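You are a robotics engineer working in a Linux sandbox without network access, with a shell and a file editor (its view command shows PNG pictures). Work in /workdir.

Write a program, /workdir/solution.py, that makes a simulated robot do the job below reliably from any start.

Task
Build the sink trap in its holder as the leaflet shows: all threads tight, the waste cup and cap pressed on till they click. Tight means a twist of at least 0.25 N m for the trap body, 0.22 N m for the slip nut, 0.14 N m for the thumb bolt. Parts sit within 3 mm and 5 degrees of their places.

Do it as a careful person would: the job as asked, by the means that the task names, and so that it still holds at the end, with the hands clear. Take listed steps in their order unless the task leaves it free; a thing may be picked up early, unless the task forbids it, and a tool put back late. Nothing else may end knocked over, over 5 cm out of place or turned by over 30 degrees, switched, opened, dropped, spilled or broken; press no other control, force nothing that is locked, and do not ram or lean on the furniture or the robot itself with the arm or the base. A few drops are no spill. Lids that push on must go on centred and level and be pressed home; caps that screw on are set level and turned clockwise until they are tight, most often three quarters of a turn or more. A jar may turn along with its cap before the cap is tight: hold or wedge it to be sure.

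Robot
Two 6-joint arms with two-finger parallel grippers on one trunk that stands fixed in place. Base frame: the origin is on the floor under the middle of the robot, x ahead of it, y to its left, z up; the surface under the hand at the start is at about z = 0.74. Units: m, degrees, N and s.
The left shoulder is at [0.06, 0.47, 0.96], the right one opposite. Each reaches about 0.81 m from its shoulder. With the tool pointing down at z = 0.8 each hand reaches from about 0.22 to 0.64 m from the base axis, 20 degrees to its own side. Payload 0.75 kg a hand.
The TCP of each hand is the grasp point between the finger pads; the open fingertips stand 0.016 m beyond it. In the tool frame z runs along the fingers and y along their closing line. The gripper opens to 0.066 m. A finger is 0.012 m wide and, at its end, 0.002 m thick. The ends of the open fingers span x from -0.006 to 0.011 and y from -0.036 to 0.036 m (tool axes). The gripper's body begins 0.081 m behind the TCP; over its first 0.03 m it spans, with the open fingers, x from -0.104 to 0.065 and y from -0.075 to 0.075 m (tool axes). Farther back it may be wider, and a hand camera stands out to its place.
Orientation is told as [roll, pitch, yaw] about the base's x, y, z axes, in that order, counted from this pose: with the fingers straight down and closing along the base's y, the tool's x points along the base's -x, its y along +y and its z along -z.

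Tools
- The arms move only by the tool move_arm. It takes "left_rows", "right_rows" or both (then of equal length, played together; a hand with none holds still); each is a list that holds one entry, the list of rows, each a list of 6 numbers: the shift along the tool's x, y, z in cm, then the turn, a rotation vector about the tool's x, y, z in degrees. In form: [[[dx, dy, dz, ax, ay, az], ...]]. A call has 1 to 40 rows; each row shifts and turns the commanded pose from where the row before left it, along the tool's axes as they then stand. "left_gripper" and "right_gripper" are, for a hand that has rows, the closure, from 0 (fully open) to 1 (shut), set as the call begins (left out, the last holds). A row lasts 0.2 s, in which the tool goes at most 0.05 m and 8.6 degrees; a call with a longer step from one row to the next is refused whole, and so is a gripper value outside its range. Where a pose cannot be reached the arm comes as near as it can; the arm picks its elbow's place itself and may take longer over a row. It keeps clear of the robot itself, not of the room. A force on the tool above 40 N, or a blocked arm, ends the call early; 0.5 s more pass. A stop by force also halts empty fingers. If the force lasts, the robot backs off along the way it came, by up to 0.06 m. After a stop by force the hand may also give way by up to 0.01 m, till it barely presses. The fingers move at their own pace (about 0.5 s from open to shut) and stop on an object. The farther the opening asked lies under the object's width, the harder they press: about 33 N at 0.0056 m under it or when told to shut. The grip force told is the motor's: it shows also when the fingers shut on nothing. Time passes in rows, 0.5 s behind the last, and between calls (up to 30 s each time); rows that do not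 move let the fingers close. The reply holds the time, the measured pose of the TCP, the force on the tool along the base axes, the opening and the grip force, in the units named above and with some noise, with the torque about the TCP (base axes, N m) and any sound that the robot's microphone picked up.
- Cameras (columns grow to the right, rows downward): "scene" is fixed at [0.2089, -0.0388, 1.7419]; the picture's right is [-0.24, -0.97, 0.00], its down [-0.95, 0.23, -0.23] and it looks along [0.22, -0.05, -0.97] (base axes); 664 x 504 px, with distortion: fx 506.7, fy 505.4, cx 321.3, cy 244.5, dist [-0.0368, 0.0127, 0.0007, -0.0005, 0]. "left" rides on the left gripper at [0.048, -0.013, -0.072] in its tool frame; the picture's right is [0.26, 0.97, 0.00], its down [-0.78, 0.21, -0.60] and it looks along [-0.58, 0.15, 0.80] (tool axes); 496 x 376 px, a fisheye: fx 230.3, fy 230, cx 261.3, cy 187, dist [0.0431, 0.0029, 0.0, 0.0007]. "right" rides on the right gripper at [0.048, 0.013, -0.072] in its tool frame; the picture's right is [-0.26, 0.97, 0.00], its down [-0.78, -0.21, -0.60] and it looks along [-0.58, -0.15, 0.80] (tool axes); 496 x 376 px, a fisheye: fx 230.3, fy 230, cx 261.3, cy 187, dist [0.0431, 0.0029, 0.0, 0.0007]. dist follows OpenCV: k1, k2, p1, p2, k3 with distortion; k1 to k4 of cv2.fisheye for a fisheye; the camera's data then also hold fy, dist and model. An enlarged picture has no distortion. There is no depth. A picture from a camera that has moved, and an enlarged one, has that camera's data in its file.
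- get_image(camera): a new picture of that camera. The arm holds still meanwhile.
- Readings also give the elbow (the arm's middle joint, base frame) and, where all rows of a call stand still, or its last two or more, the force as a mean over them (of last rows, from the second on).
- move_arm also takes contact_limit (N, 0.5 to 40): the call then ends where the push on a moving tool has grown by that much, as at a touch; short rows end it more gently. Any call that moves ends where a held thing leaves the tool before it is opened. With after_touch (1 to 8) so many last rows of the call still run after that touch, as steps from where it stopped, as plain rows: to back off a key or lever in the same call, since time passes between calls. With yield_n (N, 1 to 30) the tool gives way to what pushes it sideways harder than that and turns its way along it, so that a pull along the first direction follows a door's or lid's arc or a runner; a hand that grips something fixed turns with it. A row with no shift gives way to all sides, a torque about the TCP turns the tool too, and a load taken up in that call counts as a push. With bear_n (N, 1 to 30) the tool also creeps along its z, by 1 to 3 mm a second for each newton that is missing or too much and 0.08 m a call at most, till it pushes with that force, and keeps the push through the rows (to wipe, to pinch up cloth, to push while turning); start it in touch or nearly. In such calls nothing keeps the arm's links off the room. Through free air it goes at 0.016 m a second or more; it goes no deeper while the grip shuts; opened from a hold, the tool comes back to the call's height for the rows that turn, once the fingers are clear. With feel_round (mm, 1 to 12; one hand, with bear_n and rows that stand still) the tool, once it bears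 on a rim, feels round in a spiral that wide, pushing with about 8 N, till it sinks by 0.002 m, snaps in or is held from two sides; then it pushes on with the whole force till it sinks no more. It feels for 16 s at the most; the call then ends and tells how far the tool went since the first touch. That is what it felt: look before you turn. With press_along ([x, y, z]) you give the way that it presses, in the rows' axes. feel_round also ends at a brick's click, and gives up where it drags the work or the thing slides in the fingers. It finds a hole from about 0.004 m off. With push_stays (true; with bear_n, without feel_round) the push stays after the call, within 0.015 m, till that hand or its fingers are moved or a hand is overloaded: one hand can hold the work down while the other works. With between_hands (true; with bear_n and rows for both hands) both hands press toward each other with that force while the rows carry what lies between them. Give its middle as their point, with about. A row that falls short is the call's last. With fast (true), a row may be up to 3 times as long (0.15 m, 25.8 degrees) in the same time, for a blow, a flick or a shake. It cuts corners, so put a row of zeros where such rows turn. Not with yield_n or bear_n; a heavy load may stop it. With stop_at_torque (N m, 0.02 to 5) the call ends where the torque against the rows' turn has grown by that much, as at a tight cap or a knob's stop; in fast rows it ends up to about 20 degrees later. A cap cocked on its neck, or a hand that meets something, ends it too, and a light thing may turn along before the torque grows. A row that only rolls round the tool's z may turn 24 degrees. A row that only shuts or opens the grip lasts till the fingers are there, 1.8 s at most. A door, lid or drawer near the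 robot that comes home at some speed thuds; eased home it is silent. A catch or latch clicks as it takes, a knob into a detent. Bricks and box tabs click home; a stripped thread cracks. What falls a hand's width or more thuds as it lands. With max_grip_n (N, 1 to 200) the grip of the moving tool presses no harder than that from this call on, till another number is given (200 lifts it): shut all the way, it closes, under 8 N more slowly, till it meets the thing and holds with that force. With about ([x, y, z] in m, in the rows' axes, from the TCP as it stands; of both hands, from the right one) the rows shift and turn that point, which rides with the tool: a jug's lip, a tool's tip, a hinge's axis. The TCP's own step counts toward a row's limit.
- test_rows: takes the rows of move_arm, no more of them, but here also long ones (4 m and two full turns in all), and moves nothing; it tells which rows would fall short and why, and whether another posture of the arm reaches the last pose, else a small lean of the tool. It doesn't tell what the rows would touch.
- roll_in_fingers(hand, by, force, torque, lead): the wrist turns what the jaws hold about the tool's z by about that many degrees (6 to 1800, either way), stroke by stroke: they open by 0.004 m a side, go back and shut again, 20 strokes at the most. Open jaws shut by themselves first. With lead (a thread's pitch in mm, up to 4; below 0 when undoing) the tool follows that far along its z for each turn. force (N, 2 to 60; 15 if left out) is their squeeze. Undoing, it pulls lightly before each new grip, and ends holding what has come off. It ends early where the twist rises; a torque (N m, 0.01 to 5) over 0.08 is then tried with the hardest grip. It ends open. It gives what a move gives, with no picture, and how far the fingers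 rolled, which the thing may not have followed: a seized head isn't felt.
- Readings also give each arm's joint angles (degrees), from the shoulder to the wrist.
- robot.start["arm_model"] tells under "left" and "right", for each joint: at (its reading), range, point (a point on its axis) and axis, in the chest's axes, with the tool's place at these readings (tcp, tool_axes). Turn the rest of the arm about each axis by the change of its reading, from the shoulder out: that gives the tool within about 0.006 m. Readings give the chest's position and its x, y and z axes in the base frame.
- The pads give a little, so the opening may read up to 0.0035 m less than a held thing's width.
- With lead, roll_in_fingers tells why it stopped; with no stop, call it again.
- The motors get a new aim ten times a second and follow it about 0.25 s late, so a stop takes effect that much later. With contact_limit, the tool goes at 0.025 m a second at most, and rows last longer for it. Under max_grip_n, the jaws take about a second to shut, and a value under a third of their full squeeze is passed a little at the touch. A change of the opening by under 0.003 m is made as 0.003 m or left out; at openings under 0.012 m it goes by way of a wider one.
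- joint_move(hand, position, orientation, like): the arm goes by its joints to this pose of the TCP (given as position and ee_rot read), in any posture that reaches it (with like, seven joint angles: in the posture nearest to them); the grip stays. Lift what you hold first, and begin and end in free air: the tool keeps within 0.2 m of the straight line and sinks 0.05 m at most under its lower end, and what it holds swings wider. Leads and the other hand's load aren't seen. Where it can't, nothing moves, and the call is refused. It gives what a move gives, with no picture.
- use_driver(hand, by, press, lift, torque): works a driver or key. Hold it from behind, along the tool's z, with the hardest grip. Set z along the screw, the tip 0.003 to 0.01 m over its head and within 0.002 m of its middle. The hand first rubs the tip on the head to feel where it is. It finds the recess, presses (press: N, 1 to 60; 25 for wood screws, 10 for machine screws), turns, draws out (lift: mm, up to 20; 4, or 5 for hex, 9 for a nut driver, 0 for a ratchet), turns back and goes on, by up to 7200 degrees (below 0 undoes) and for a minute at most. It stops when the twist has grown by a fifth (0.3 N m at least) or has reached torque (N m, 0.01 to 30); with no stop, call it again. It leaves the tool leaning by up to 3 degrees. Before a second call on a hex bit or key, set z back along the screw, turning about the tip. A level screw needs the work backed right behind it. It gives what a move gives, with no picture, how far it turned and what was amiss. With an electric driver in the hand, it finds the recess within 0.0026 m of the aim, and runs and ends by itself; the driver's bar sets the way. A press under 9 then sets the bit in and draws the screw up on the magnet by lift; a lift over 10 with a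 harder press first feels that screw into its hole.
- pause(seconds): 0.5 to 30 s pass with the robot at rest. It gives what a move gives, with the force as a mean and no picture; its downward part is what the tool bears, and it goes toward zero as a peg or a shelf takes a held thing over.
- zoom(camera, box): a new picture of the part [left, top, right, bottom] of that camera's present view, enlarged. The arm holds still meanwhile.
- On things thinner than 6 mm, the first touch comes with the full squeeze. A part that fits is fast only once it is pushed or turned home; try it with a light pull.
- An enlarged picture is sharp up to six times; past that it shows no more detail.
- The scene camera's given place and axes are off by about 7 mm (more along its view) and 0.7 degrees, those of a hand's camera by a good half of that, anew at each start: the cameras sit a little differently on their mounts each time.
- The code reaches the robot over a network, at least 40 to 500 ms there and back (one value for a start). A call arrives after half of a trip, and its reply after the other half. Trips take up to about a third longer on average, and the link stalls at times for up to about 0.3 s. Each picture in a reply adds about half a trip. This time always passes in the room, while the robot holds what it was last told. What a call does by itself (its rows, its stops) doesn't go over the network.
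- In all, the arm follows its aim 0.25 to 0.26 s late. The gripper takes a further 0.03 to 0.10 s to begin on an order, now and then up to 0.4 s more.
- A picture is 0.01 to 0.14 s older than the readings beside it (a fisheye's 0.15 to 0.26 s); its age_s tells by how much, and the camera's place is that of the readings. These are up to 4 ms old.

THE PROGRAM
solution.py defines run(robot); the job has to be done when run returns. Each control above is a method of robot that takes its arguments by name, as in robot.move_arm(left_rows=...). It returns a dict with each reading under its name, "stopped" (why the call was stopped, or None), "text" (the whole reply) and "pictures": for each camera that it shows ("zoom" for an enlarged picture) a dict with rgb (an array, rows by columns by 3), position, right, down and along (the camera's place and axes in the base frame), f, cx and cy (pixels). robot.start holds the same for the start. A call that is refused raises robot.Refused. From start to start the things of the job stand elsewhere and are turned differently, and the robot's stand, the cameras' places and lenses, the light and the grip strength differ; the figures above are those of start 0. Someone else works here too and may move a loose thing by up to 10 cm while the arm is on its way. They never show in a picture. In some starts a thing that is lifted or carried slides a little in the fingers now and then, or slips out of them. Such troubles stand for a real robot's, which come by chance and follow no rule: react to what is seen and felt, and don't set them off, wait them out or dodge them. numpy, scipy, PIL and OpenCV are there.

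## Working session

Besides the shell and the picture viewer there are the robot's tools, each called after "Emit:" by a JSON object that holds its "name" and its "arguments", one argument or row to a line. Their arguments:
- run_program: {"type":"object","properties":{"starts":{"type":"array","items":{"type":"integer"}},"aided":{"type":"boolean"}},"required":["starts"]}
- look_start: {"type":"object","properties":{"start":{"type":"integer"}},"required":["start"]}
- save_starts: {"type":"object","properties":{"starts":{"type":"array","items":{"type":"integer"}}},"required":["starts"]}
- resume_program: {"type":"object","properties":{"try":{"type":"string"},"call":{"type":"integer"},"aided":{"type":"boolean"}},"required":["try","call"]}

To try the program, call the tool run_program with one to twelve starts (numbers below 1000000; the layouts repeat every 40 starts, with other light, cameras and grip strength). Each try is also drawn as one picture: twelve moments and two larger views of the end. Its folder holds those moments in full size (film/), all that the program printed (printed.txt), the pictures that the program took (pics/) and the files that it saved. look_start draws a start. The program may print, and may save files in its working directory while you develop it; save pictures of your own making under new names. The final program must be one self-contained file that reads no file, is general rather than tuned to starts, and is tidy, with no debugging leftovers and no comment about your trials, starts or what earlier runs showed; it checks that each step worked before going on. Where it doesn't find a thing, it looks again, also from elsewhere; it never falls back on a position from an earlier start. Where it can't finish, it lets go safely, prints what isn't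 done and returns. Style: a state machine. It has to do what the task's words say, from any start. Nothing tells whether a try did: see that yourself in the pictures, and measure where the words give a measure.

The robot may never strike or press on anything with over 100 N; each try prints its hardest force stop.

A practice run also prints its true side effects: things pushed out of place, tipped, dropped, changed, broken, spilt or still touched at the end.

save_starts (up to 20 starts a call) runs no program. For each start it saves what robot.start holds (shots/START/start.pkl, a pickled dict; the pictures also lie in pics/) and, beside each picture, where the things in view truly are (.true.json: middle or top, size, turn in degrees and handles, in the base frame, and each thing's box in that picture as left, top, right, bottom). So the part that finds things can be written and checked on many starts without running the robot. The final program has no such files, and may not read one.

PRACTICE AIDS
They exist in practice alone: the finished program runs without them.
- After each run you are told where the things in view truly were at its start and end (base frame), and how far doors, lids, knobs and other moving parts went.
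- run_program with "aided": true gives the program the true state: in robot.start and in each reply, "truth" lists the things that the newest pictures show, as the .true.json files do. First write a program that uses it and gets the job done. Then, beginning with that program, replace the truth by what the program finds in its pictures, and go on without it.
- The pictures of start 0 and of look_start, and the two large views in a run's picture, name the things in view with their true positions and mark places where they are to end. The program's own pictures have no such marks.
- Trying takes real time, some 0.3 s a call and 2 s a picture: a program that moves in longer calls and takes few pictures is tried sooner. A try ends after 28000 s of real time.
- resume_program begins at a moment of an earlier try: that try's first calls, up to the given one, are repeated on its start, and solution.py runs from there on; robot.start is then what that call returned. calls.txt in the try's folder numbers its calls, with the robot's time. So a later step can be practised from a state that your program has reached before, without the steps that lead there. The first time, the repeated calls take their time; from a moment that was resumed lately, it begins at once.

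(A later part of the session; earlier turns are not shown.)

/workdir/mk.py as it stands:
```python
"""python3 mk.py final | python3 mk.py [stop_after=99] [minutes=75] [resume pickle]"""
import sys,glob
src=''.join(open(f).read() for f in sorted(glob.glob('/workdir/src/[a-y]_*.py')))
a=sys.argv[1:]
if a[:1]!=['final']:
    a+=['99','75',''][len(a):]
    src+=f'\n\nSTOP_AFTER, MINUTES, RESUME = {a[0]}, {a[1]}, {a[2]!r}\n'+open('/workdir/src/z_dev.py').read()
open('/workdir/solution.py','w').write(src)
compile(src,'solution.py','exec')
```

```bash
cd /workdir && python3 mk.py final && python3 test/lint.py | tail -3; awk 'length>120' solution.py | wc -l; wc -l solution.py; ls runs | tail -5; cp -r src /tmp/src_047
```

```text
unused globals []
unused methods []
unknown attrs []
0
2540 solution.py
046_start289
046_start290
046_start294
046_start295
046_start298
```

```bash
cd /workdir && sed -n 1,520p solution.py
```

```text
"""Builds the sink trap in its holder, part by part, in the order of the leaflet.

The scene camera finds the board and the loose parts. Each part is then picked and put in under
the eye of a hand camera: outline models are fitted to its pictures, which also tells where the
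soft arm really is. The state machine in `Job` runs the steps and recovers from setbacks.

Lengths are metres and angles radians, except in the tables, which are in millimetres and degrees.
Poses are 4 x 4 matrices. A twist is a rotation vector followed by a translation.
"""
from contextlib import suppress
from copy import copy
from dataclasses import dataclass
from functools import cache, cached_property, partial
from itertools import permutations, product
from operator import itemgetter

import cv2
import numpy as np

MM = 1e-3
DEG = np.pi / 180
UP = np.array([0.0, 0.0, 1.0])


class Setback(Exception):
    """A step did not go as planned."""


# ---------------------------------------------------------------------------------------- geometry

def shift(x=0.0, y=0.0, z=0.0):
    """A translation; array arguments give a stack of them."""
    offset = np.stack(np.broadcast_arrays(x, y, z), -1)
    pose = np.tile(np.eye(4), offset.shape[:-1] + (1, 1))
    pose[..., :3, 3] = offset
    return pose


def rotation(axis, angle):
    """A turn about a coordinate axis; an array of angles gives a stack of them."""
    i, j = (axis + 1) % 3, (axis + 2) % 3
    pose = np.tile(np.eye(4), np.shape(angle) + (1, 1))
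    pose[..., i, i] = pose[..., j, j] = np.cos(angle)
    pose[..., j, i] = np.sin(angle)
    pose[..., i, j] = -np.sin(angle)
    return pose


rx, ry, rz = (partial(rotation, axis) for axis in range(3))
inverse = np.linalg.inv


def norm(vectors):
    return np.linalg.norm(vectors, axis=-1)


def unit(vectors):
    return vectors / (norm(vectors)[..., None] + 1e-12)


def wrap(angle):
    return (angle + np.pi) % (2 * np.pi) - np.pi


def circle(count):
    return np.arange(count) * 2 * np.pi / count


def apply(pose, points):
    """Points (or one point) carried by a pose (or by a stack of poses)."""
    if np.ndim(points) == 1:
        return pose[..., :3, :3] @ points + pose[..., :3, 3]
    return points @ np.swapaxes(pose[..., :3, :3], -1, -2) + pose[..., None, :3, 3]


def twisted(pose, twist, pivot=None):
    """The pose turned about the pivot (its own origin by default) and then shifted."""
    pivot = pose[:3, 3] if pivot is None else pivot
    motion = np.eye(4)
    motion[:3, :3] = cv2.Rodrigues(np.array(twist[:3], float))[0]
    motion[:3, 3] = pivot - motion[:3, :3] @ pivot + twist[3:]
    return motion @ pose


def twist_between(start, end):
    turn = end[:3, :3] @ start[:3, :3].T
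    axis = np.array([turn[2, 1] - turn[1, 2], turn[0, 2] - turn[2, 0], turn[1, 0] - turn[0, 1]]) / 2
    return np.r_[unit(axis) * np.arctan2(norm(axis), (np.trace(turn) - 1) / 2), end[:3, 3] - start[:3, 3]]


def lever(arm):
    """Carries a twist over to a point that lies `arm` from its pivot."""
    matrix = np.eye(6)
    matrix[3:, :3] = np.cross(np.eye(3), arm).T
    return matrix


def yaw_of(pose):
    return np.arctan2(pose[1, 0] - pose[0, 1], pose[0, 0] + pose[1, 1])


def tilt_of(pose):
    return np.arccos(np.clip(pose[..., 2, 2], -1, 1))


def raised(pose, height):
    return shift(z=height) @ pose


def backed(tool, distance):
    return tool @ shift(z=-distance)


def spun_like(pose, other):
    """The pose turned about its own z axis to come nearest to the other."""
    return pose @ rz(yaw_of(inverse(pose) @ other))


# -------------------------------------------------------------------------------------- kinematics

SHOULDERS = {"left": np.array([0.06, 0.47, 0.9601]), "right": np.array([0.06, -0.47, 0.9601])}
JOINT_SIGNS = {"left": np.array([-1, 1, 1, -1, 1, -1]), "right": np.ones(6)}
JOINT_AXES = (2, 1, 1, 0, 1, 0)
ELBOW_OFFSET, UPPER_ARM, FOREARM, HAND = 0.05955, 0.3, 0.3, 0.1998
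LINK_MASSES = np.array([0.0, 0.79, 0.32, 0.41, 0.115, 0.6])
LINK_CENTRES = np.array([(0, 0, 0), (20, 0, 260), (105, 0, 0), (-49, 7, 0), (47, 0, 11), (110, 0, 15)]) * MM
POINTING_DOWN = ry(np.pi)
FLANGE = shift(x=HAND) @ ry(np.pi / 2)
PAD = np.array([3.6, 0.0, 12.0]) * MM  # the point between the fingertips that holds a part


def link_frames(side, joints):
    """The frames of the six links, each with its origin on its joint's axis."""
    q = np.moveaxis(joints, -1, 0)
    frames = [shift(*SHOULDERS[side]) @ rz(q[0])]
    for step in (ry(q[1]), shift(ELBOW_OFFSET, 0, UPPER_ARM) @ ry(q[2] - np.pi / 2),
                 shift(x=FOREARM) @ rx(q[3]), ry(q[4]), rx(q[5])):
        frames.append(frames[-1] @ step)
    return frames


def forward(side, joints):
    return link_frames(side, joints)[-1] @ FLANGE


def backward(side, tool):
    """Joint angles with the elbow up and the wrist bent down; NaN where the pose is out of reach."""
    wrist = tool[..., :3, 3] - HAND * tool[..., :3, 2] - SHOULDERS[side]
    reach, upper = norm(wrist), np.hypot(ELBOW_OFFSET, UPPER_ARM)
    crank = np.arctan2(ELBOW_OFFSET, UPPER_ARM)
    with np.errstate(invalid="ignore"):
        lift = np.arccos((upper ** 2 + reach ** 2 - FOREARM ** 2) / (2 * upper * reach))
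        elbow = np.arccos((reach ** 2 - upper ** 2 - FOREARM ** 2) / (2 * upper * FOREARM)) + crank
    waist = np.arctan2(wrist[..., 1], wrist[..., 0])
    shoulder = np.arctan2(norm(wrist[..., :2]), wrist[..., 2]) - lift - crank
    m = ry(np.pi / 2 - shoulder - elbow) @ rz(-waist) @ tool @ ry(-np.pi / 2)
    return np.stack([waist, shoulder, elbow, np.arctan2(m[..., 1, 0], -m[..., 2, 0]),
                     np.arccos(np.clip(m[..., 0, 0], -1, 1)), np.arctan2(m[..., 0, 1], m[..., 0, 2])], -1)


def jacobian(side, joints, point):
    """The twist of the hand about a point for a unit turn of each joint."""
    frames = link_frames(side, joints)
    axes = np.array([frame[:3, axis] for frame, axis in zip(frames, JOINT_AXES)])
    return np.c_[axes, np.cross(axes, point - np.array(frames)[:, :3, 3])].T


def gravity_torques(side, joints):
    frames = link_frames(side, joints)
    moments = [mass * apply(frame, centre) for frame, centre, mass in zip(frames, LINK_CENTRES, LINK_MASSES)]
    torques = [(np.cross(sum(moments[j:]) - LINK_MASSES[j:].sum() * frame[..., :3, 3], -9.81 * UP)
                * frame[..., :3, axis]).sum(-1) for j, (frame, axis) in enumerate(zip(frames, JOINT_AXES))]
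    return np.stack(torques, -1)


def strain(joints):
    """How awkward a posture is: 0 if easy, infinite if stretched, singular or near a joint's end."""
    waist, shoulder, elbow, roll, bend, spin = np.moveaxis(np.asarray(joints) / DEG, -1, 0)
    allowed = ((abs(waist) < 120) & (shoulder > -70) & (shoulder < 66) & (elbow > 28) & (elbow < 165)
               & (abs(roll) < 162) & (bend > 17) & (bend < 118) & (abs(spin) < 163))
    excess = [(62 - elbow) / 14, (32 - bend) / 10, (abs(roll) - 90) / 50, (abs(spin) - 130) / 40]
    return np.where(allowed, (np.maximum(excess, 0) ** 2).sum(0), np.inf)


def hand_pose(heading, pitch, flip=0.0):
    """The tool with its pad at the origin, leaning by `pitch` to point along `heading`.

    The hand camera rides on the low side, or on the high side with a flip of half a turn.
    """
    return rz(heading) @ ry(-pitch) @ POINTING_DOWN @ rz(flip) @ shift(*-PAD)


# ------------------------------------------------------------------------------------------ shapes

def rim(radius, z, ripple=0.0, count=72):
    """Points and tangents of a level circle, with twelve flutes if it has a ripple."""
    angle = circle(count) + np.pi / count
    phase = (angle * 6 / np.pi) % 1 - 0.5
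    out = np.c_[np.cos(angle), np.sin(angle), 0 * angle]
    points = out * (radius + ripple * (4 * abs(phase) - 1))[:, None] + z * UP
    return points, unit(np.cross(UP, out) * radius + out * (ripple * np.sign(phase) * 24 / np.pi)[:, None])


def frame_line(x0, x1, y0, y1, radius, z, count):
    """Points and tangents of a level rectangle with round corners."""
    centres = [(x1 - radius, y1 - radius, z), (x0 + radius, y1 - radius, z),
               (x0 + radius, y0 + radius, z), (x1 - radius, y0 + radius, z)]
    points, outs = [], []
    for k, centre in enumerate(centres):
        angle = (k + np.r_[0.17, 0.5, 0.83, np.ones(count)]) * np.pi / 2
        along = np.r_[0, 0, 0, (np.arange(count) + 0.5) / count]
        outs.append(np.c_[np.cos(angle), np.sin(angle), 0 * angle])
        points.append(centre + radius * outs[-1] + np.outer(along, np.subtract(centres[(k + 1) % 4], centre)))
    return np.vstack(points), np.cross(UP, np.vstack(outs))


def square(half, radius, z, count):
    return frame_line(-half, half, -half, half, radius, z, count)


def convex_faces(corners):
    """The planes (normal, distance) that bound the convex hull of a few points."""
    corners = np.array(corners, float)
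    a, b, c = corners[np.indices((len(corners),) * 3).reshape(3, -1)]
    normals = unit(np.cross(b - a, c - a))
    planes = np.c_[normals, (normals * a).sum(1)]
    outer = (norm(normals) > 0.5) & ((corners @ normals.T).max(0) < planes[:, 3] + 1e-6)
    return np.unique(planes[outer].round(4), axis=0)


class Shape:
    """A rigid model in millimetres: the edges that show in a picture and the solids behind them.

    lines: (points, tangents) of sharp edges; soft_lines: of those that show only against the background;
    flanks: (radius, z0, z1) of round walls seen in profile; tubes: (bore, radius, z0, z1);
    boxes: (x0, x1, y0, y1, z0, z1); hulls: planes; kids: (pose, Shape).
    """

    def __init__(self, lines=(), soft_lines=(), flanks=(), tubes=(), boxes=(), hulls=(), kids=()):
        self.soft_lines = [(points * MM, tangents) for points, tangents in soft_lines]
        self.points = np.vstack([np.zeros((0, 3))] + [points for points, _ in lines]) * MM
        self.tangents = np.vstack([np.zeros((0, 3))] + [tangents for _, tangents in lines])
        self.labels = np.repeat(np.arange(len(lines)), [len(points) for points, _ in lines])
        self.flanks = np.reshape(flanks, (-1, 3)) * MM
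        self.tubes = np.reshape(tubes, (-1, 4)) * MM
        self.boxes = np.reshape(boxes, (-1, 3, 2)) * MM
        self.hulls = [planes * (1, 1, 1, MM) for planes in hulls]
        self.hulls += [np.c_[np.r_[-np.eye(3), np.eye(3)], np.r_[-box[:, 0], box[:, 1]]] for box in self.boxes]
        self.kids = kids

    @cached_property
    def skin(self):
        """Points all over the round solids."""
        rings = [rim(radius, z, count=36)[0] for _, radius, z0, z1 in self.tubes
                 for z in np.linspace(z0, z1, 2 + int((z1 - z0) / (6 * MM)))]
        return np.vstack(rings + [apply(pose, kid.skin) for pose, kid in self.kids])

    @cached_property
    def core(self):
        """A few points within the walls: wherever they show in a picture, the part's colour does."""
        return np.vstack([rim((bore + radius) / 2, (z0 + z1) / 2, count=12)[0] for bore, radius, z0, z1 in self.tubes])

    @cached_property
    def bounds(self):
        corners = np.vstack([self.skin if len(self.tubes) else np.zeros((0, 3)), *self.boxes.transpose(0, 2, 1)])
        return corners.min(0), corners.max(0)

    @cached_property
    def filled(self):
        """The shape without its bores, and a little larger."""
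        return Shape(tubes=self.tubes * (0, 1, 1, 1) / MM + (0, 2, -2, 2),
                     kids=[(pose, kid.filled) for pose, kid in self.kids])

    def edges(self, eye):
        """Points, tangents and line labels of all the edges, for a camera at `eye`."""
        points, tangents, labels = [self.points], [self.tangents], [self.labels]
        for radius, z0, z1 in self.flanks:
            heights = np.linspace(z0, z1, max(3, round((z1 - z0) / (1.5 * MM))))
            for side in (1, -1):
                angle = np.arctan2(eye[1], eye[0]) + side * np.arccos(radius / max(radius, norm(eye[:2])))
                points.append(np.outer(heights, UP) + (radius * np.cos(angle), radius * np.sin(angle), 0))
                tangents.append(np.tile(UP, (len(heights), 1)))
                labels.append(np.full(len(heights), 20 + len(labels)))
        for line, along in self.soft_lines:
            clear = ~self.hides(line, 2 * line - eye)
            points.append(line[clear])
            tangents.append(along[clear])
            labels.append(np.full(clear.sum(), 20 + len(labels)))
        for pose, kid in self.kids:
            kid_points, kid_tangents, kid_labels = kid.edges(apply(inverse(pose), eye))
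            points.append(apply(pose, kid_points))
            tangents.append(kid_tangents @ pose[:3, :3].T)
            labels.append(kid_labels + 40)
        return np.vstack(points), np.vstack(tangents), np.concatenate(labels)

    def hides(self, points, eye, inset=0.25 * MM):
        """Which of the points lie behind a solid, seen from `eye`."""
        rays = eye - points + 1e-9
        bore, radius, z0, z1 = self.tubes.T[:, :, None]
        ends = np.sort([(z0 + inset - points[:, 2]) / rays[:, 2], (z1 - inset - points[:, 2]) / rays[:, 2]], 0)
        enter, leave = np.maximum(ends[0], 0), np.minimum(ends[1], 1)
        a, b, c = ((u[:, :2] * v[:, :2]).sum(1) for u, v in ((rays, rays), (rays, points), (points, points)))
        nearest, first, last = ((a * t + 2 * b) * t + c for t in (np.clip(-b / a, enter, leave), enter, leave))
        hidden = ((enter < leave) & (nearest < (radius - inset) ** 2)
                  & (np.maximum(first, last) > (bore + inset) ** 2)).any(0)
        for planes in self.hulls:
            slope = planes[:, :3] @ rays.T + 1e-12
            cross = (planes[:, 3:] - inset - planes[:, :3] @ points.T) / slope
            hidden |= np.where(slope < 0, cross, 0).max(0, initial=0) < np.where(slope > 0, cross, 1).min(0, initial=1)
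        for pose, kid in self.kids:
            hidden |= kid.hides(apply(inverse(pose), points), apply(inverse(pose), eye), inset)
        return hidden

    def distance(self, points):
        """Signed distance of the points from the solids."""
        x, y, z = points.T
        radial = np.hypot(x, y)
        gaps = [(np.maximum(radial - radius, bore - radial), np.maximum(z0 - z, z - z1))
                for bore, radius, z0, z1 in self.tubes]
        gaps += [[np.maximum(low - v, v - high) for v, (low, high) in zip((x, y, z), box)] for box in self.boxes]
        distances = [np.sqrt((np.maximum(gap, 0) ** 2).sum(0)) + np.minimum(np.max(gap, 0), 0) for gap in gaps]
        return np.min(distances + [kid.distance(apply(inverse(pose), points)) for pose, kid in self.kids], 0)


@dataclass(eq=False)
class Thing:
    name: str
    shape: Shape
    pose: np.ndarray


def rims(*sizes):
    return [rim(*size) for size in sizes]


TABLE_TOP, TABLE_FRONT = 0.74, 0.22
BOARD_TOP = TABLE_TOP + 8 * MM
BOARD_OUTLINE = (-175, 105, -265, 265)  # about the holder's place on it
RING_STANDS = ((-45, 125), (-45, -125))
BOARD = Shape(
    lines=[frame_line(*BOARD_OUTLINE, 15, z, 150) for z in (0, -7)],
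    boxes=[(-174, 104, -264, 264, -8, 0)])
BOARD_FITTINGS = Shape(boxes=[(x - dx, x + dx, y - dy, y + dy, 0, 7.5)
                              for x, y in RING_STANDS for dx, dy in ((31, 3), (3, 31))])
BOLT_POST = Shape(tubes=[(0, 8, 0, 14)])
BOLT_POST_PLACE = shift(-129 * MM, -50 * MM)
HOLDER = Shape(
    lines=[square(65, 6, 9.8, 50), square(30.5, 10, 28.1, 20), square(30.5, 10, 9.8, 20),
           square(24.5, 3, 28.1, 16), square(22.7, 1, 9.8, 16)],
    boxes=[(-64.5, 64.5, -64.5, 64.5, 0, 9.8), (22.7, 30.5, -28, 28, 9.8, 26), (-30.5, -22.7, -28, 28, 9.8, 26),
           (-28, 28, 22.7, 30.5, 9.8, 26), (-28, 28, -30.5, -22.7, 9.8, 26)])
ROBOT_STAND = Shape(boxes=[(-300, 200, -700, 700, 600, 830), (-50, 170, 380, 560, 830, 1010),
                           (-50, 170, -560, -380, 830, 1010)])
LEAFLET = Shape(lines=[frame_line(0, 297, -210, 210, 0.5, 0, 80)], boxes=[(0, 297, -210, 210, -12, -1)])
LEAFLET_PLACE = shift(145 * MM, 0, -7 * MM) @ ry(-63 * DEG)

SEDIMENT_CUP = Shape(
    lines=rims((21, 56), (22.65, 56), (28, 22.2, 0.5), (28, 44, 0.5)) + [square(21.3, 4, 0, 12)],
    flanks=[(24, 45.5, 53.5), (28.35, 23, 42.5)],
    tubes=[(21, 27.5, 22.2, 44), (21, 24, 44, 55), (21, 22.65, 55, 56), (0, 21, 0, 22.2)],
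    boxes=[(-21.3, 21.3, -19.3, 19.3, 0, 22.2), (-19.3, 19.3, -21.3, 21.3, 0, 22.2)])
SEALING_RING = Shape(lines=rims((24.5, 0), (24.5, 3.8), (28.5, 0), (28.5, 3.8)), tubes=[(24.5, 28.5, 0, 3.8)])
OUTLET = Shape(lines=rims((15.7, 57.8), (12.7, 57.8)), flanks=[(15.95, 30.5, 55.5)], tubes=[(12.7, 15.7, 26, 57.8)])
TRAP_BODY = Shape(
    lines=rims((28.4, 0.8), (25.3, 0), (28.4, 51.8), (26.5, 55.2), (19.7, 68.7), (17.4, 68.7)),
    flanks=[(28.35, 1.5, 51), (19.7, 57.5, 66.5)],
    tubes=[(25.3, 28.4, 0, 51.8), (16.4, 26.5, 51.7, 55.2), (17.4, 19.7, 55, 68.7)],
    kids=[(shift(z=33.5 * MM) @ ry(np.pi / 2), OUTLET)])
DIP_TUBE = Shape(
    lines=rims((12.8, 0), (14.4, 0), (14.4, 95), (12.8, 95)),
    soft_lines=rims((15.85, 1.5), (15.85, 93.5)),
    flanks=[(15.9, 2.5, 92.5)],
    tubes=[(12.8, 15.85, 1.5, 93.5), (12.8, 14.4, 0, 95)])
RED_WASHER = Shape(lines=rims((17.2, 0), (17.2, 7), (20, 0), (20, 7)), tubes=[(17.2, 20, 0, 7)])
SLIP_NUT = Shape(
    lines=rims((24.1, 0, 0.5), (24.1, 20, 0.5), (16.1, 20, 0.25), (20.5, 0)),
    flanks=[(24.45, 1.5, 18.5)],
    tubes=[(20.5, 23.6, 0, 20), (16.35, 21, 17, 20)])
WASTE_CUP = Shape(
    lines=rims((19.8, 0), (28.5, 15.2), (28.4, 38), (22.2, 40), (21.2, 41)),
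    flanks=[(19.8, 1.5, 12.5), (28.5, 15.5, 36.5)],
    tubes=[(16, 19.8, 0, 15.2), (21.2, 28.5, 15.2, 38), (21.2, 22.2, 38, 41), (0, 22, 15, 18)])
STRAINER = Shape(
    lines=rims((30, 17), (18.3, 17), (30, 15), (19, 0)),
    flanks=[(19, 1.5, 13.5)],
    tubes=[(18.3, 30, 15, 17), (18.3, 19, 0, 15), (0, 19, 0, 2)])
THUMB_BOLT = Shape(
    lines=[rim(*size, count=32) for size in ((9.6, 12), (8.6, 42), (2, 0))],
    flanks=[(9.6, 12.5, 39.5), (2.75, 2.5, 9.5)],
    tubes=[(0, 9.6, 12, 41), (0, 8.6, 41, 42), (0, 2.75, 1.5, 12)])
WASTE_CAP = Shape(
    lines=rims((21, 0), (21, 11.2)),
    flanks=[(21, 1.5, 8.5)],
    tubes=[(0, 21, 0, 11.2), (0, 15, 11.2, 12.5), (0, 6, 12.5, 13.8)])

FINGER_FACES = convex_faces([
    (-1, 0, 16), (8, 0, 16), (-1, 3, 16), (8, 3, 16), (-24.5, 6.5, -48), (31.5, 6.5, -48), (-7, 13.4, -12),
    (14.3, 13.4, -12), (-14, 27, -40), (21, 27, -40), (-20, 7, -81), (27, 7, -81), (-18, 26, -81), (25, 26, -81)])


def gripper_shape(width):
    finger = FINGER_FACES + np.outer(FINGER_FACES[:, 1] * width / 2 / MM + 1, (0, 0, 0, 1))
    return Shape(hulls=[finger, finger * (1, -1, 1, 1)], boxes=[(-22, 24, -75, 75, -115, -81)])


# Balls (x, y, z, radius) that stand in for the hand when paths are checked.
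FINGER_BALLS = np.array([
    (-1, 0.5, 16, 0), (8, 0.5, 16, 0), (-1, 3, 16, 0), (8, 3, 16, 0), (-1, 4.5, 5, 3.5), (8, 4.5, 5, 3.5),
    (-3.5, 7.5, -7, 5.5), (11, 7.5, -7, 5.5), (-7, 12, -23, 8.5), (14, 12, -23, 8.5),
    (-11, 18, -43, 13), (18, 18, -43, 13), (-8, 19, -66, 15), (15, 19, -66, 15)]) * MM
PALM_BALLS = np.array(
    [(x, y, -97, 26) for x in (-8, 10) for y in (-58, -20, 20, 58)]
    + [(x, y, z, 26) for x in (-88, -52) for y in (-10, 10) for z in (-96, -124)]
    + [(50, y, z, 22) for y in (-16, 16) for z in (-78, -102)]
    + [(0, 0, z, 46) for z in (-140, -175, -210)]) * MM
LINK_RADIUS = 50 * MM


def hand_balls(width):
    finger = FINGER_BALLS + (0, width / 2, 0, 0)
    return np.vstack([finger, finger * (1, -1, 1, 1), PALM_BALLS])


def link_balls(side, joints):
    """Centres of the balls along the forearm and the upper arm."""
    frames = link_frames(side, joints)
    along = np.linspace(0.15, 1, 6)[:, None]
    return np.concatenate([apply(frames[2], (1 - along) * (FOREARM, 0, 0)),
                           apply(frames[1], along[4:] * (ELBOW_OFFSET, 0, UPPER_ARM))], -2)


class Balls:
    """A shape made of balls, for distances alone."""

    def __init__(self, centres, radii):
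        self.centres, self.radii = centres, radii
        self.bounds = (centres - radii[:, None]).min(0), (centres + radii[:, None]).max(0)

    def distance(self, points):
        squares = (points ** 2).sum(1)[:, None] - 2 * points @ self.centres.T + (self.centres ** 2).sum(1)
        return (np.sqrt(abs(squares)) - self.radii).min(1)


# ------------------------------------------------------------------------------------------ vision

RANDOM = np.random.default_rng(0)
EDGE_BINS = 8
SURE_FIT, GOOD_FIT, FAIR_FIT, POOR_FIT = 0.78, 0.66, 0.5, 0.35


def white_balance(rgb):
    """The gains that turn the prevailing colour of a picture grey."""
    light = np.log(cv2.GaussianBlur(rgb, (0, 0), 1.0) + 6.0).reshape(-1, 3)
    return np.exp(np.median(light.mean(1, keepdims=True) - light, 0))


class View:
    """A picture without distortion, and the pose of the camera that took it."""

    def __init__(self, rgb, focal, centre, pose):
        self.rgb = np.ascontiguousarray(rgb)
        self.focal, self.centre, self.pose = focal, np.array(centre, float), pose
        self.size = np.array(self.rgb.shape[1::-1])

    @classmethod
    def of(cls, picture, gains=1.0):
        left, _, right = np.linalg.svd(np.array([picture[axis] for axis in ("right", "down", "along")]).T)
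        pose = shift(*picture["position"])
        pose[:3, :3] = left @ right
        rgb = np.minimum(picture["rgb"] * gains + 0.5, 255).astype(np.uint8)
        return cls(rgb, picture["f"], (picture["cx"], picture["cy"]), pose)

    @property
    def eye(self):
        return self.pose[:3, 3]

    @property
    def projection(self):
        """Turns a direction in the base frame into homogeneous pixels."""
        lens = np.array([[self.focal, 0, self.centre[0]], [0, self.focal, self.centre[1]], [0, 0, 1]])
        return lens @ self.pose[:3, :3].T

    def pixels(self, points):
        """Where the points show; those behind the camera come to lie far outside the picture."""
        image = (points - self.eye) @ self.projection.T
        return np.where(image[..., 2:] > 5 * MM, image[..., :2] / np.maximum(image[..., 2:], 5 * MM), -1e4)

    def shows(self, pixels, border=5):
        return ((pixels > border) & (pixels < self.size - border)).all(-1)

    def on_level(self, pixels, z):
        rays = np.c_[pixels, np.ones(len(pixels))] @ inverse(self.projection).T
        return self.eye + rays * (z - self.eye[2]) / rays[:, 2:]

    def normals(self, points, tangents):
        along = unit(self.pixels(points + 0.1 * MM * tangents) - self.pixels(points))
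        return np.c_[along[:, 1], -along[:, 0]]

    def motion(self, points, pivot):
        """How the points move in the picture for each component of a twist about the pivot."""
        axes = self.pose[:3, :3].T
        local = (points - self.eye) @ axes.T
        depth = np.maximum(local[:, 2, None, None], 5 * MM)
        slide = self.focal * (axes[:2] - local[:, :2, None] / depth * axes[2]) / depth
        return np.concatenate([np.cross((points - pivot)[:, None], slide), slide], 2)

    @cached_property
    def colours(self):
        return self.rgb.astype(np.float32)

    def profiles(self, pixels, normals, offsets):
        """The colours along short lines across an edge, averaged along it."""
        lines = pixels[:, None] + offsets[:, None] * normals[:, None]
        along = normals[:, None, ::-1] * (-1, 1)
        return sum(cv2.remap(self.colours, (lines + step * along).astype(np.float32), None, cv2.INTER_CUBIC,
                             borderMode=cv2.BORDER_REPLICATE) for step in range(-2, 3)) / 5

    def edges_near(self, pixels, normals, reach):
        """Offsets and strengths of the four clearest edges within `reach` pixels along each normal."""
        offsets = np.arange(-reach - 1, reach + 1.01, 0.5)
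```

```bash
cd /workdir && sed -n 521,1000p solution.py
```

```text
        profiles = self.profiles(pixels, normals, offsets)
        slope = norm(profiles[:, 3:] - profiles[:, :-3]) / 1.5
        before, here, after = slope[:, :-2], slope[:, 1:-1], slope[:, 2:]
        strength = np.where((here > before) & (here >= after), here, 0)
        place = offsets[1:-4] + 0.75 + 0.25 * (before - after) / np.minimum(before - 2 * here + after, -1e-6)
        best = np.argsort(-strength, 1)[:, :4]
        return np.take_along_axis(place, best, 1), np.take_along_axis(strength, best, 1)

    @cached_property
    def grain(self):
        """The strength of the edges that noise alone makes."""
        angles = circle(300)
        spots = RANDOM.uniform(0.2, 0.8, (300, 2)) * self.size
        return 1.5 * np.percentile(self.edges_near(spots, np.c_[np.cos(angles), np.sin(angles)], 3)[1][:, 0], 25)

    @cached_property
    def masks(self):
        """Which pixels may show a thing of each colour."""
        red, green, blue = np.log(cv2.GaussianBlur(self.colours, (0, 0), 1.0).transpose(2, 0, 1) + 6)
        bright = np.maximum(np.maximum(red, green), blue)
        masks = {"blue": blue - red > 0.36, "red": red - green > 0.55,
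                 "gold": (green - blue > 0.42) & (red - green < 0.55),
                 "black": bright < np.percentile(bright[::8, ::8], 80) - 0.75}
        masks["pale"] = ~(masks["blue"] | masks["red"] | masks["gold"])
        return masks

    @cached_property
    def edge_map(self):
        """The edge pixels, and the direction across the edge at every pixel."""
        smooth = cv2.GaussianBlur(self.colours, (0, 0), 1.0)
        dx, dy = cv2.Sobel(smooth, cv2.CV_32F, 1, 0), cv2.Sobel(smooth, cv2.CV_32F, 0, 1)
        xx, yy, xy = (np.einsum("ijk,ijk->ij", a, b) for a, b in ((dx, dx), (dy, dy), (dx, dy)))
        angle, strength = np.arctan2(2 * xy, xx - yy) / 2, np.sqrt(xx + yy)
        slopes = [(strength * component(angle)).astype(np.int16) for component in (np.cos, np.sin)]
        return cv2.Canny(*slopes, 20, 36, L2gradient=True) > 0, angle

    @cached_property
    def edge_distances(self):
        """For each of a few directions, how far every pixel is from an edge that runs that way."""
        edges, angle = self.edge_map
        maps = []
        for direction in circle(EDGE_BINS) / 2:
            free = np.ones(edges.shape, np.uint8)
            free[edges] = abs(np.cos(angle[edges] - direction)) < 0.94
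            maps.append(np.minimum(cv2.distanceTransform(free, cv2.DIST_L2, 3) * 4, 255).astype(np.uint8))
        return np.array(maps)

    def index(self, pixels):
        """Places of pixels (points, 2, ...) in the flattened picture."""
        whole = np.rint(pixels).astype(np.int32)
        return whole[:, 1] * np.int32(self.size[0]) + whole[:, 0]

    def closeness(self, indices, normals, tolerance):
        """Over points (rows), the sum of: 1 on a matching edge, falling to 0 at `tolerance` pixels off."""
        bins = np.rint(np.arctan2(normals[:, 1], normals[:, 0]) / np.pi * EDGE_BINS).astype(np.int32) % EDGE_BINS
        distances = self.edge_distances.take(indices + bins[:, None] * np.int32(self.size.prod()), mode="clip")
        limit = np.uint8(min(4 * tolerance, 255))
        return len(normals) - np.minimum(distances, limit).sum(0, np.int32) / limit


def hidden(points, eye, things):
    mask = np.zeros(len(points), bool)
    for thing in things:
        back = inverse(thing.pose)
        mask[~mask] = thing.shape.hides(apply(back, points[~mask]), apply(back, eye))
    return mask


def outline(view, things, blockers, spacing):
    """Points and tangents of the things' edges that show in the view, and the index of their owners."""
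    found = []
    for index, thing in enumerate(things):
        points, tangents, labels = thing.shape.edges(apply(inverse(thing.pose), view.eye))
        points = apply(thing.pose, points)
        pixels = view.pixels(points)
        keep = np.flatnonzero(view.shows(pixels))
        cells = (pixels[keep] // spacing).astype(int) @ (1, 1000) + labels[keep] * 1000 ** 2
        keep = keep[np.unique(cells, return_index=True)[1]]
        found.append((points[keep], tangents[keep] @ thing.pose[:3, :3].T, np.full(len(keep), index)))
    points, tangents, owners = (np.concatenate(column) for column in zip(*found))
    keep = ~hidden(points, view.eye, [*things, *blockers])
    return points[keep], tangents[keep], owners[keep]


@dataclass
class Freedom:
    """A way in which some things may be off together: by the twist root @ (unit normal) about the pivot."""
    things: list
    pivot: np.ndarray
    root: np.ndarray

    @classmethod
    def within(cls, things, frame, degrees, millimetres):
        """Standard deviations about and along the axes of a frame."""
        sigmas = np.r_[np.broadcast_to(degrees, 3) * DEG, np.broadcast_to(millimetres, 3) * MM]
        return cls(things, frame[:3, 3], np.kron(np.eye(2), frame[:3, :3]) * sigmas)


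class Fit:
    """Lays the outlines of things on the edges of a view, moving them within their freedoms.

    Earlier freedoms carry the later ones along. The things keep their poses; see `placed`.
    """

    def __init__(self, view, things, blockers, freedoms):
        self.view, self.things, self.blockers, self.freedoms = view, things, blockers, freedoms
        self.state = np.zeros((len(freedoms), 6))
        self.spread = np.eye(self.state.size)
        self.owners, self.weights = np.zeros(0, int), np.zeros(0)

    def motion(self, thing, among=slice(None)):
        motion = np.eye(4)
        for freedom, state in list(zip(self.freedoms, self.state))[among][::-1]:
            if thing in freedom.things:
                motion = twisted(motion, freedom.root @ state, freedom.pivot)
        return motion

    def placed(self, thing, among=slice(None)):
        return self.motion(thing, among) @ thing.pose

    def sample(self, spacing):
        """Picks the edge points that show at present; they are kept in their owners' own frames."""
        things, blockers = ([Thing(t.name, t.shape, self.placed(t)) for t in group]
                            for group in (self.things, self.blockers))
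        points, tangents, self.owners = outline(self.view, things, blockers, spacing)
        back = inverse(np.array([thing.pose for thing in things]))[self.owners]
        self.samples = back @ np.stack([np.c_[points, np.ones(len(points))], np.c_[tangents, 0 * self.owners]], 2)

    def project(self):
        """Pixels and normals of the samples, and how they move with the state of each freedom."""
        poses = np.array([self.placed(thing) for thing in self.things])
        points, tangents = (poses[self.owners, :3] @ self.samples).transpose(2, 0, 1)
        motions = []
        for k, freedom in enumerate(self.freedoms):
            pivot = apply(self.motion(freedom.things[0], slice(k + 1)), freedom.pivot)
            moved = np.array([thing in freedom.things for thing in self.things])[self.owners]
            motions.append(self.view.motion(points, pivot) @ freedom.root * moved[:, None, None])
        return self.view.pixels(points), self.view.normals(points, tangents), motions

    def hunt(self, k, rounds=7, spacing=11, scale=1.0):
        """A coarse random search over one freedom that narrows round by round."""
        for step in range(rounds):
            if step % 3 == 0:
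                self.sample(spacing)
            pixels, normals, motions = self.project()
            moved = np.flatnonzero(motions[k].any((1, 2)))
            if len(moved) < 4 or scale * np.percentile(norm(motions[k][moved]), 90) < 1:
                return
            trials = RANDOM.standard_normal((1200, 6), np.float32) * np.float32(scale) * self.freedoms[k].root.any(0)
            trials[0] = 0
            motion = motions[k][moved].astype(np.float32)
            tolerance = max(2.5, 0.5 * scale * np.median(norm(motion)))
            spots = pixels[moved, :, None].astype(np.float32) + motion @ trials.T
            score = self.view.closeness(self.view.index(spots), normals[moved], tolerance)
            self.state[k] += trials[np.argsort(norm(self.state[k] + trials) ** 2 / 2 - score)[:8]].mean(0)
            scale *= 0.65

    def refine(self, blur=1):
        """Least squares on the nearby edges, each weighted by how clear and how near it is."""
        self.sample(4 * blur)
        self.weights = np.zeros(len(self.owners))
        if not len(self.owners):
            return self
        for reach, sigma in blur * np.array([(5, 2.0), (3, 1.0), (3, 0.6)]):
            pixels, normals, motions = self.project()
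            slopes = np.einsum("nk,nkj->nj", normals, np.concatenate(motions, 2))
            offsets, strength = self.view.edges_near(pixels, normals, reach)
            clear = np.maximum(strength - self.view.grain, 0) / (strength + 3)
            step, gain = np.zeros(self.state.size), 1 / (6 * sigma ** 2)
            for _ in range(6):
                match = clear * np.exp(-((offsets - (slopes @ step)[:, None]) / sigma) ** 2 / 2)
                match /= match.sum(1, keepdims=True) + 0.1
                self.weights = match.sum(1)
                self.spread = inverse(gain * (slopes.T * self.weights) @ slopes + np.eye(len(step)))
                step = self.spread @ (gain * slopes.T @ (match * offsets).sum(1) - self.state.ravel())
            self.state += step.reshape(-1, 6)
        return self

    def quality(self, things=None):
        """The share of the (given) things' outlines that lies on edges; 0 if hardly any is in view."""
        chosen = np.array([things is None or thing in things for thing in self.things])[self.owners]
        return self.weights[chosen].sum() / max(chosen.sum(), 20)

    def weakest(self):
        """The same share for the direction that matches least; it is low if only straight lines happen to fit."""
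        normals = self.project()[1]
        matched = (normals.T * self.weights) @ normals
        return np.linalg.eigvals(np.linalg.solve(normals.T @ normals + np.eye(2), matched)).real.min()

    def evidence(self):
        """How much more of the outlines lies on edges than would by chance."""
        return (self.weights - POOR_FIT).sum()


def finger_mount(view, mount, width):
    """The hand camera's true pose in the tool frame, from the fingers' straight edges; None if unseen."""
    lines = [((-0.86, 0, 16), (-24.5, 6.56, -48), np.linspace(0.04, 0.6, 16), -1),
             ((8, 3.04, 16), (14.3, 13.36, -12), np.linspace(0.06, 0.8, 12), 1),
             ((8, 0, 16), (-0.86, 0, 16), np.linspace(0.25, 0.75, 3), -1)]
    points, tangents = [], []
    for side in (1, -1):
        for start, end, along, bright_side in lines:
            start, end = (np.array([start, end]) * MM + (0, width / 2, 0)) * (1, side, 1)
            points += list(start + np.outer(along, end - start))
            tangents += [unit(end - start) * side * bright_side] * len(along)
    points, tangents = np.array(points), np.array(tangents)
    prior = np.diag(1 / np.r_[[0.3 * DEG] * 3, [4 * MM] * 3] ** 2)
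    view.pose, total = mount, np.zeros(6)
    for reach in (40, 25, 15, 8, 4, 3):
        normals, offsets = view.normals(points, tangents), np.arange(-reach - 2, reach + 2.01, 0.25)
        light = np.log(np.maximum(view.profiles(view.pixels(points), normals, offsets).max(2), 0) + 30)
        rise = light[:, 12:] - light[:, :-12]
        found, seen = offsets[6:-6][rise.argmax(1)], rise.max(1) > 0.2
        slopes, step = -np.einsum("nk,nkj->nj", normals, view.motion(points, view.eye)), np.zeros(6)
        for _ in range(8):
            weighted = slopes.T * seen / (1 + ((found - slopes @ step) * 5 / reach) ** 2)
            step = np.linalg.solve(weighted @ slopes + prior, weighted @ found - prior @ total)
        view.pose, total = twisted(view.pose, step), total + step
    return view.pose if np.mean(seen & (abs(found) < 1)) > 0.7 else None


# -------------------------------------------------------------------------------------------- arms

FULL_OPENING = 0.066
JOINT_STIFFNESS = np.array([145, 190, 270, 30, 130, 15])  # N m per radian of lag behind the aim
# Each joint lags behind its aim by: a bias, a share of its gravity torque, and friction the way it moves.
LAG_GUESS = DEG * np.array([(0, 0, 0.14), (-0.4, -0.125, 1.02), (-0.15, 0, 0.38),
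                            (-0.05, -0.3, 0.17), (-0.1, -0.1, 0.14), (0, 0, 0.12)])
LAG_DOUBT = DEG * np.array([(0.15, 0, 0.02), (0.3, 0.03, 0.05), (0.2, 0.03, 0.04),
                            (0.2, 0.3, 0.03), (0.2, 0.2, 0.03), (0.2, 0, 0.03)])
LAG_NOISE = DEG * np.array([0.08, 0.13, 0.2, 0.25, 0.15, 0.3])
# The hand is off from its readings by: joint offsets, a twist of the whole scene, and a local rest.
SCENE_PIVOT = np.array([0.5, -0.05, BOARD_TOP])
OFFSET_DOUBT = np.r_[DEG * np.array([1, 1.5, 2, 3, 2.5, 2.5]), DEG * np.array([0.1, 0.1, 0.6]),
                     MM * np.array([10, 10, 2]), [0.4 * DEG] * 3, [1.5 * MM] * 3]
HAND_BOX = (70, 0, 450, 260)
FINGER_BOX = (130, 80, 390, 300)


class Link:
    """The calls to the robot, with its newest readings and the sounds that it reported."""

    def __init__(self, robot):
        self.robot, self.readings, self.sounds = robot, robot.start, []
        self.gains = {camera: white_balance(picture["rgb"]) for camera, picture in robot.start["pictures"].items()}

    def call(self, control, **arguments):
        try:
            reply = getattr(self.robot, control)(**arguments)
        except self.robot.Refused as refusal:
            raise Setback(f"{control} was refused: {refusal}") from None
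        if "left_position" in reply:
            self.readings = reply
        self.sounds += [line for line in reply["text"].splitlines() if line.startswith("heard")]
        return reply

    def zoom(self, camera, box):
        reply = self.call("zoom", camera=camera, box=[float(edge) for edge in box])
        return View.of(reply["pictures"]["zoom"], self.gains[camera])


class Arm:
    """One soft arm. It learns how far its joints lag, and from pictures where its hand truly is."""

    def __init__(self, link, side):
        self.link, self.side = link, side
        self.aim = self.joints
        self.lag_model = LAG_GUESS.copy()
        self.lag_spread = np.array([np.diag(doubt ** 2) for doubt in LAG_DOUBT])
        self.offsets = np.zeros(18)
        self.offset_spread = np.diag(OFFSET_DOUBT ** 2)
        self.last_seen_at = self.joints
        self.mount = inverse(self.told_pose) @ View.of(link.robot.start["pictures"][side]).pose
        self.calibrated = self.has_bearings = False
        self.load = None  # the Thing in the hand, with its pose in the tool frame

    # What the readings say

    def reading(self, name):
        return self.link.readings[f"{self.side}_{name}"]

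    @property
    def width(self):
        return self.reading("width")

    @property
    def told_pose(self):
        roll, pitch, yaw = np.radians(self.reading("ee_rot"))
        return shift(*self.reading("position")) @ rz(yaw) @ ry(pitch) @ rx(roll) @ POINTING_DOWN

    @property
    def joints(self):
        """The joint readings, with the digits that rounding took restored from the told pose."""
        coarse = np.radians(np.delete(self.reading("joint angles"), 2)) * JOINT_SIGNS[self.side]
        rest = np.nan_to_num(wrap(backward(self.side, self.told_pose) - coarse))
        return coarse + np.clip(rest, -0.06 * DEG, 0.06 * DEG)

    @property
    def twist_felt(self):
        """The torque on the hand about the upright through its pad."""
        arm = self.told_pose[:3, :3] @ PAD
        return (self.reading("ft_torque") - np.cross(arm, self.reading("ft_force")))[2]

    # Where the hand truly is

    def corrections(self):
        """The joint offsets, the turn and the shift that the true tool has beyond them."""
        joints, scene, local = self.offsets.reshape(3, 6)
        return joints, twisted(np.eye(4), scene, SCENE_PIVOT), twisted(np.eye(4), local * (1, 1, 1, 0, 0, 0)), local[3:]

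    def tool_at(self, readings):
        """The tool's true poses at these joint readings."""
        joints, scene, turn, move = self.corrections()
        poses = forward(self.side, readings + joints)
        poses[..., :3, :3] = turn[:3, :3] @ poses[..., :3, :3]
        poses[..., :3, 3] += move
        return scene @ poses

    @property
    def tool(self):
        return self.tool_at(self.joints)

    @property
    def pad(self):
        return apply(self.tool, PAD)

    def solve(self, tools):
        """The joint readings at which the tool truly has these poses."""
        joints, scene, turn, move = self.corrections()
        poses = inverse(scene) @ tools
        poses[..., :3, :3] = turn[:3, :3].T @ poses[..., :3, :3]
        poses[..., :3, 3] -= move
        return backward(self.side, poses) - joints

    def camera_doubt(self):
        """How the camera's pose hangs on the offsets, whose spread grows with the way since the last look."""
        way = abs(self.joints - self.last_seen_at)
        self.last_seen_at = self.joints
        drift = np.r_[(0.006 * way) ** 2, np.zeros(6), OFFSET_DOUBT[12:] ** 2 * min(1.0, 0.05 + way.sum() / 2)]
        self.offset_spread += np.diag(drift)
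        eye = (self.tool @ self.mount)[:3, 3]
        slopes = np.c_[jacobian(self.side, self.joints + self.offsets[:6], eye),
                       lever(eye - SCENE_PIVOT), lever(eye - self.tool[:3, 3])]
        return slopes, slopes @ self.offset_spread @ slopes.T

    def correct(self, camera, spread, slopes, doubt):
        """Kalman update with the camera pose that a picture gave and the spread that it left."""
        gain = self.offset_spread @ slopes.T @ inverse(doubt)
        self.offsets += gain @ twist_between(self.tool @ self.mount, camera)
        self.offset_spread -= gain @ (doubt - spread) @ gain.T
        self.offsets[12:] += twist_between(self.tool, camera @ inverse(self.mount))

    def lose_bearings(self):
        self.offset_spread += np.diag(OFFSET_DOUBT ** 2) / 4
        self.has_bearings = False

    def calibrate(self):
        """Finds out how the camera sits on the hand, by the open fingers in its picture."""
        mount = finger_mount(self.link.zoom(self.side, FINGER_BOX), self.mount, self.width)
        if mount is not None:
            self.mount, self.calibrated = mount, True

    def picture(self):
        view = self.link.zoom(self.side, HAND_BOX)
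        view.pose = self.tool @ self.mount
        return view

    def gripper(self):
        return Thing("gripper", gripper_shape(self.width), self.tool)

    def carried(self):
        return Thing(self.load.name, self.load.shape, self.tool @ self.load.pose)

    def balls(self, joints, width, loaded=False):
        """Centres and radii of the balls that stand in for the arm at these joint readings."""
        riding = hand_balls(width)
        if loaded and self.load:
            skin = apply(self.load.pose, self.load.shape.skin[::5])
            riding = np.vstack([riding, np.c_[skin, np.zeros(len(skin))]])
        links = link_balls(self.side, joints)
        centres = np.concatenate([apply(self.tool_at(joints), riding[:, :3]), links], -2)
        return centres, np.r_[riding[:, 3], np.full(links.shape[-2], LINK_RADIUS)]

    def body(self, joints=None):
        return Thing("arm", Balls(*self.balls(self.joints if joints is None else joints, self.width)), np.eye(4))

    # Motion

    def lag_terms(self, joints, ways):
        return np.stack(np.broadcast_arrays(1.0, gravity_torques(self.side, joints), ways), -1)

    def aim_for(self, joints, ways=0.0):
        """What to command so that the joints come to these angles, moving the given ways."""
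        return joints + (self.lag_terms(joints, ways) * self.lag_model).sum(-1)

    def learn_lag(self, terms, lag, usable):
        for j in np.flatnonzero(usable):
            spread = self.lag_spread[j]
            variance = terms[j] @ spread @ terms[j] + LAG_NOISE[j] ** 2
            gain, limit = spread @ terms[j] / variance, 2 * np.sqrt(variance)
            self.lag_model[j] += gain * np.clip(lag[j] - terms[j] @ self.lag_model[j], -limit, limit)
            spread -= np.outer(gain, terms[j] @ spread)

    def jump(self, joints):
        """Goes by the robot's own joint move, after which its commanded pose is known again."""
        aim = self.aim_for(joints)
        pose = forward(self.side, aim)
        turn = pose @ POINTING_DOWN
        angles = np.arctan2(turn[2, 1], turn[2, 2]), -np.arcsin(turn[2, 0]), np.arctan2(turn[1, 0], turn[0, 0])
        self.aim = self.aim_for(self.joints)
        reply = self.link.call(
            "joint_move", hand=self.side, position=pose[:3, 3].tolist(), orientation=np.degrees(angles).tolist(),
            like=np.insert(np.degrees(aim * JOINT_SIGNS[self.side]), 2, 0).tolist())
        if reply["stopped"]:
            self.aim = self.aim_for(self.joints)
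            raise Setback(f"the {self.side} arm was stopped: {reply['stopped']}")
        self.aim = aim

    def rows_through(self, aims):
        poses = forward(self.side, np.vstack([self.aim, aims]))
        steps = inverse(poses[:-1]) @ poses[1:]
        return np.array([twist_between(np.eye(4), step) for step in steps])[:, (3, 4, 5, 0, 1, 2)] * np.repeat(
            (100, 1 / DEG), 3)

    def send(self, aims, opening=None, force=None):
        """Commands joint aims, one row each unless a step is too long. Opening and force set the grip."""
        rows = self.rows_through(aims)
        counts = np.ceil(np.maximum(norm(rows[:, :3]) / 4.6, norm(rows[:, 3:]) / 8.25) + 1e-6).astype(int)
        knots = np.vstack([self.aim, aims])
        aims = np.vstack([np.linspace(a, b, count + 1)[1:] for a, b, count in zip(knots, knots[1:], counts)])
        options = {} if opening is None else {f"{self.side}_gripper": float(np.clip(1 - opening / FULL_OPENING, 0, 1))}
        if force is not None:
            options["max_grip_n"] = force
        for first in range(0, len(aims), 40):
            batch = aims[first:first + 40]
            options[f"{self.side}_rows"] = [self.rows_through(batch).round(5).tolist()]
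            reply = self.link.call("move_arm", **options)
            self.aim = batch[-1]
            if reply["stopped"] or "out of reach" in reply["text"]:
                self.jump(self.joints)
                raise Setback(f"the {self.side} arm was stopped: {reply['stopped'] or 'out of reach'}")

    def follow(self, path, free=True, wrench=None, **grip):
        """Runs along a joint path. A free move teaches the lag; a wrench is kept up all the way."""
        start = self.joints
        steps = np.diff(path, axis=0, prepend=start[None])
        if not (np.isfinite(path).all() and path[:, 4].min() > 9 * DEG and abs(steps).max() < 45 * DEG
                and abs(path[:, (3, 5)]).max() < 173 * DEG):
            raise Setback(f"the {self.side} arm cannot follow its path")
        ways, end = np.clip(steps / (0.05 * DEG), -1, 1), path[-1]
        aims = self.aim_for(path, ways)
        if wrench is None:
            self.send([*aims, aims[-1], aims[-1], self.aim_for(end)], **grip)
        else:
            aims += [self.give_for(joints, wrench) for joints in path]
            self.send([*aims, aims[-1]], **grip)
        self.lag_spread[:, 0, 0] += (0.01 * DEG) ** 2 + (0.003 * (end - start)) ** 2
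        if free and wrench is None:
            one_way = np.cumprod(steps[::-1] * ways[-1] > 0, 0)
            moved = (((self.joints - start) * ways[-1] > 0.03 * DEG) | (abs(end - self.joints) > 0.1 * DEG)
                     | (abs((steps[::-1] * one_way).sum(0)) > DEG))
            self.learn_lag(self.lag_terms(end, ways[-1]), aims[-1] - self.joints, moved & (abs(ways[-1]) == 1))

    def give_for(self, joints, wrench):
        """How much farther to aim so that the pad exerts this torque and force."""
        return jacobian(self.side, joints, apply(forward(self.side, joints), PAD)).T @ wrench / JOINT_STIFFNESS

    def travel(self, stops, **grip):
        """Goes in straight joint lines through the stops, easing in and out."""
        stops = np.vstack([self.joints, stops])
        marks = np.r_[0, np.cumsum(abs(np.diff(stops, axis=0)).max(1) + 1e-6)]
        count = int(marks[-1] / (5 * DEG)) + 3
        along = marks[-1] * (1 - np.cos(np.pi * np.arange(1, count + 1) / count)) / 2
        along = np.union1d(along, marks[1:-1])
        self.follow(np.array([np.interp(along, marks, angles) for angles in stops.T]).T, **grip)

    def glide(self, goal, step=8 * MM, **options):
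        """Moves the tool in a straight line."""
        start = self.tool
        twist = twist_between(start, goal)
```

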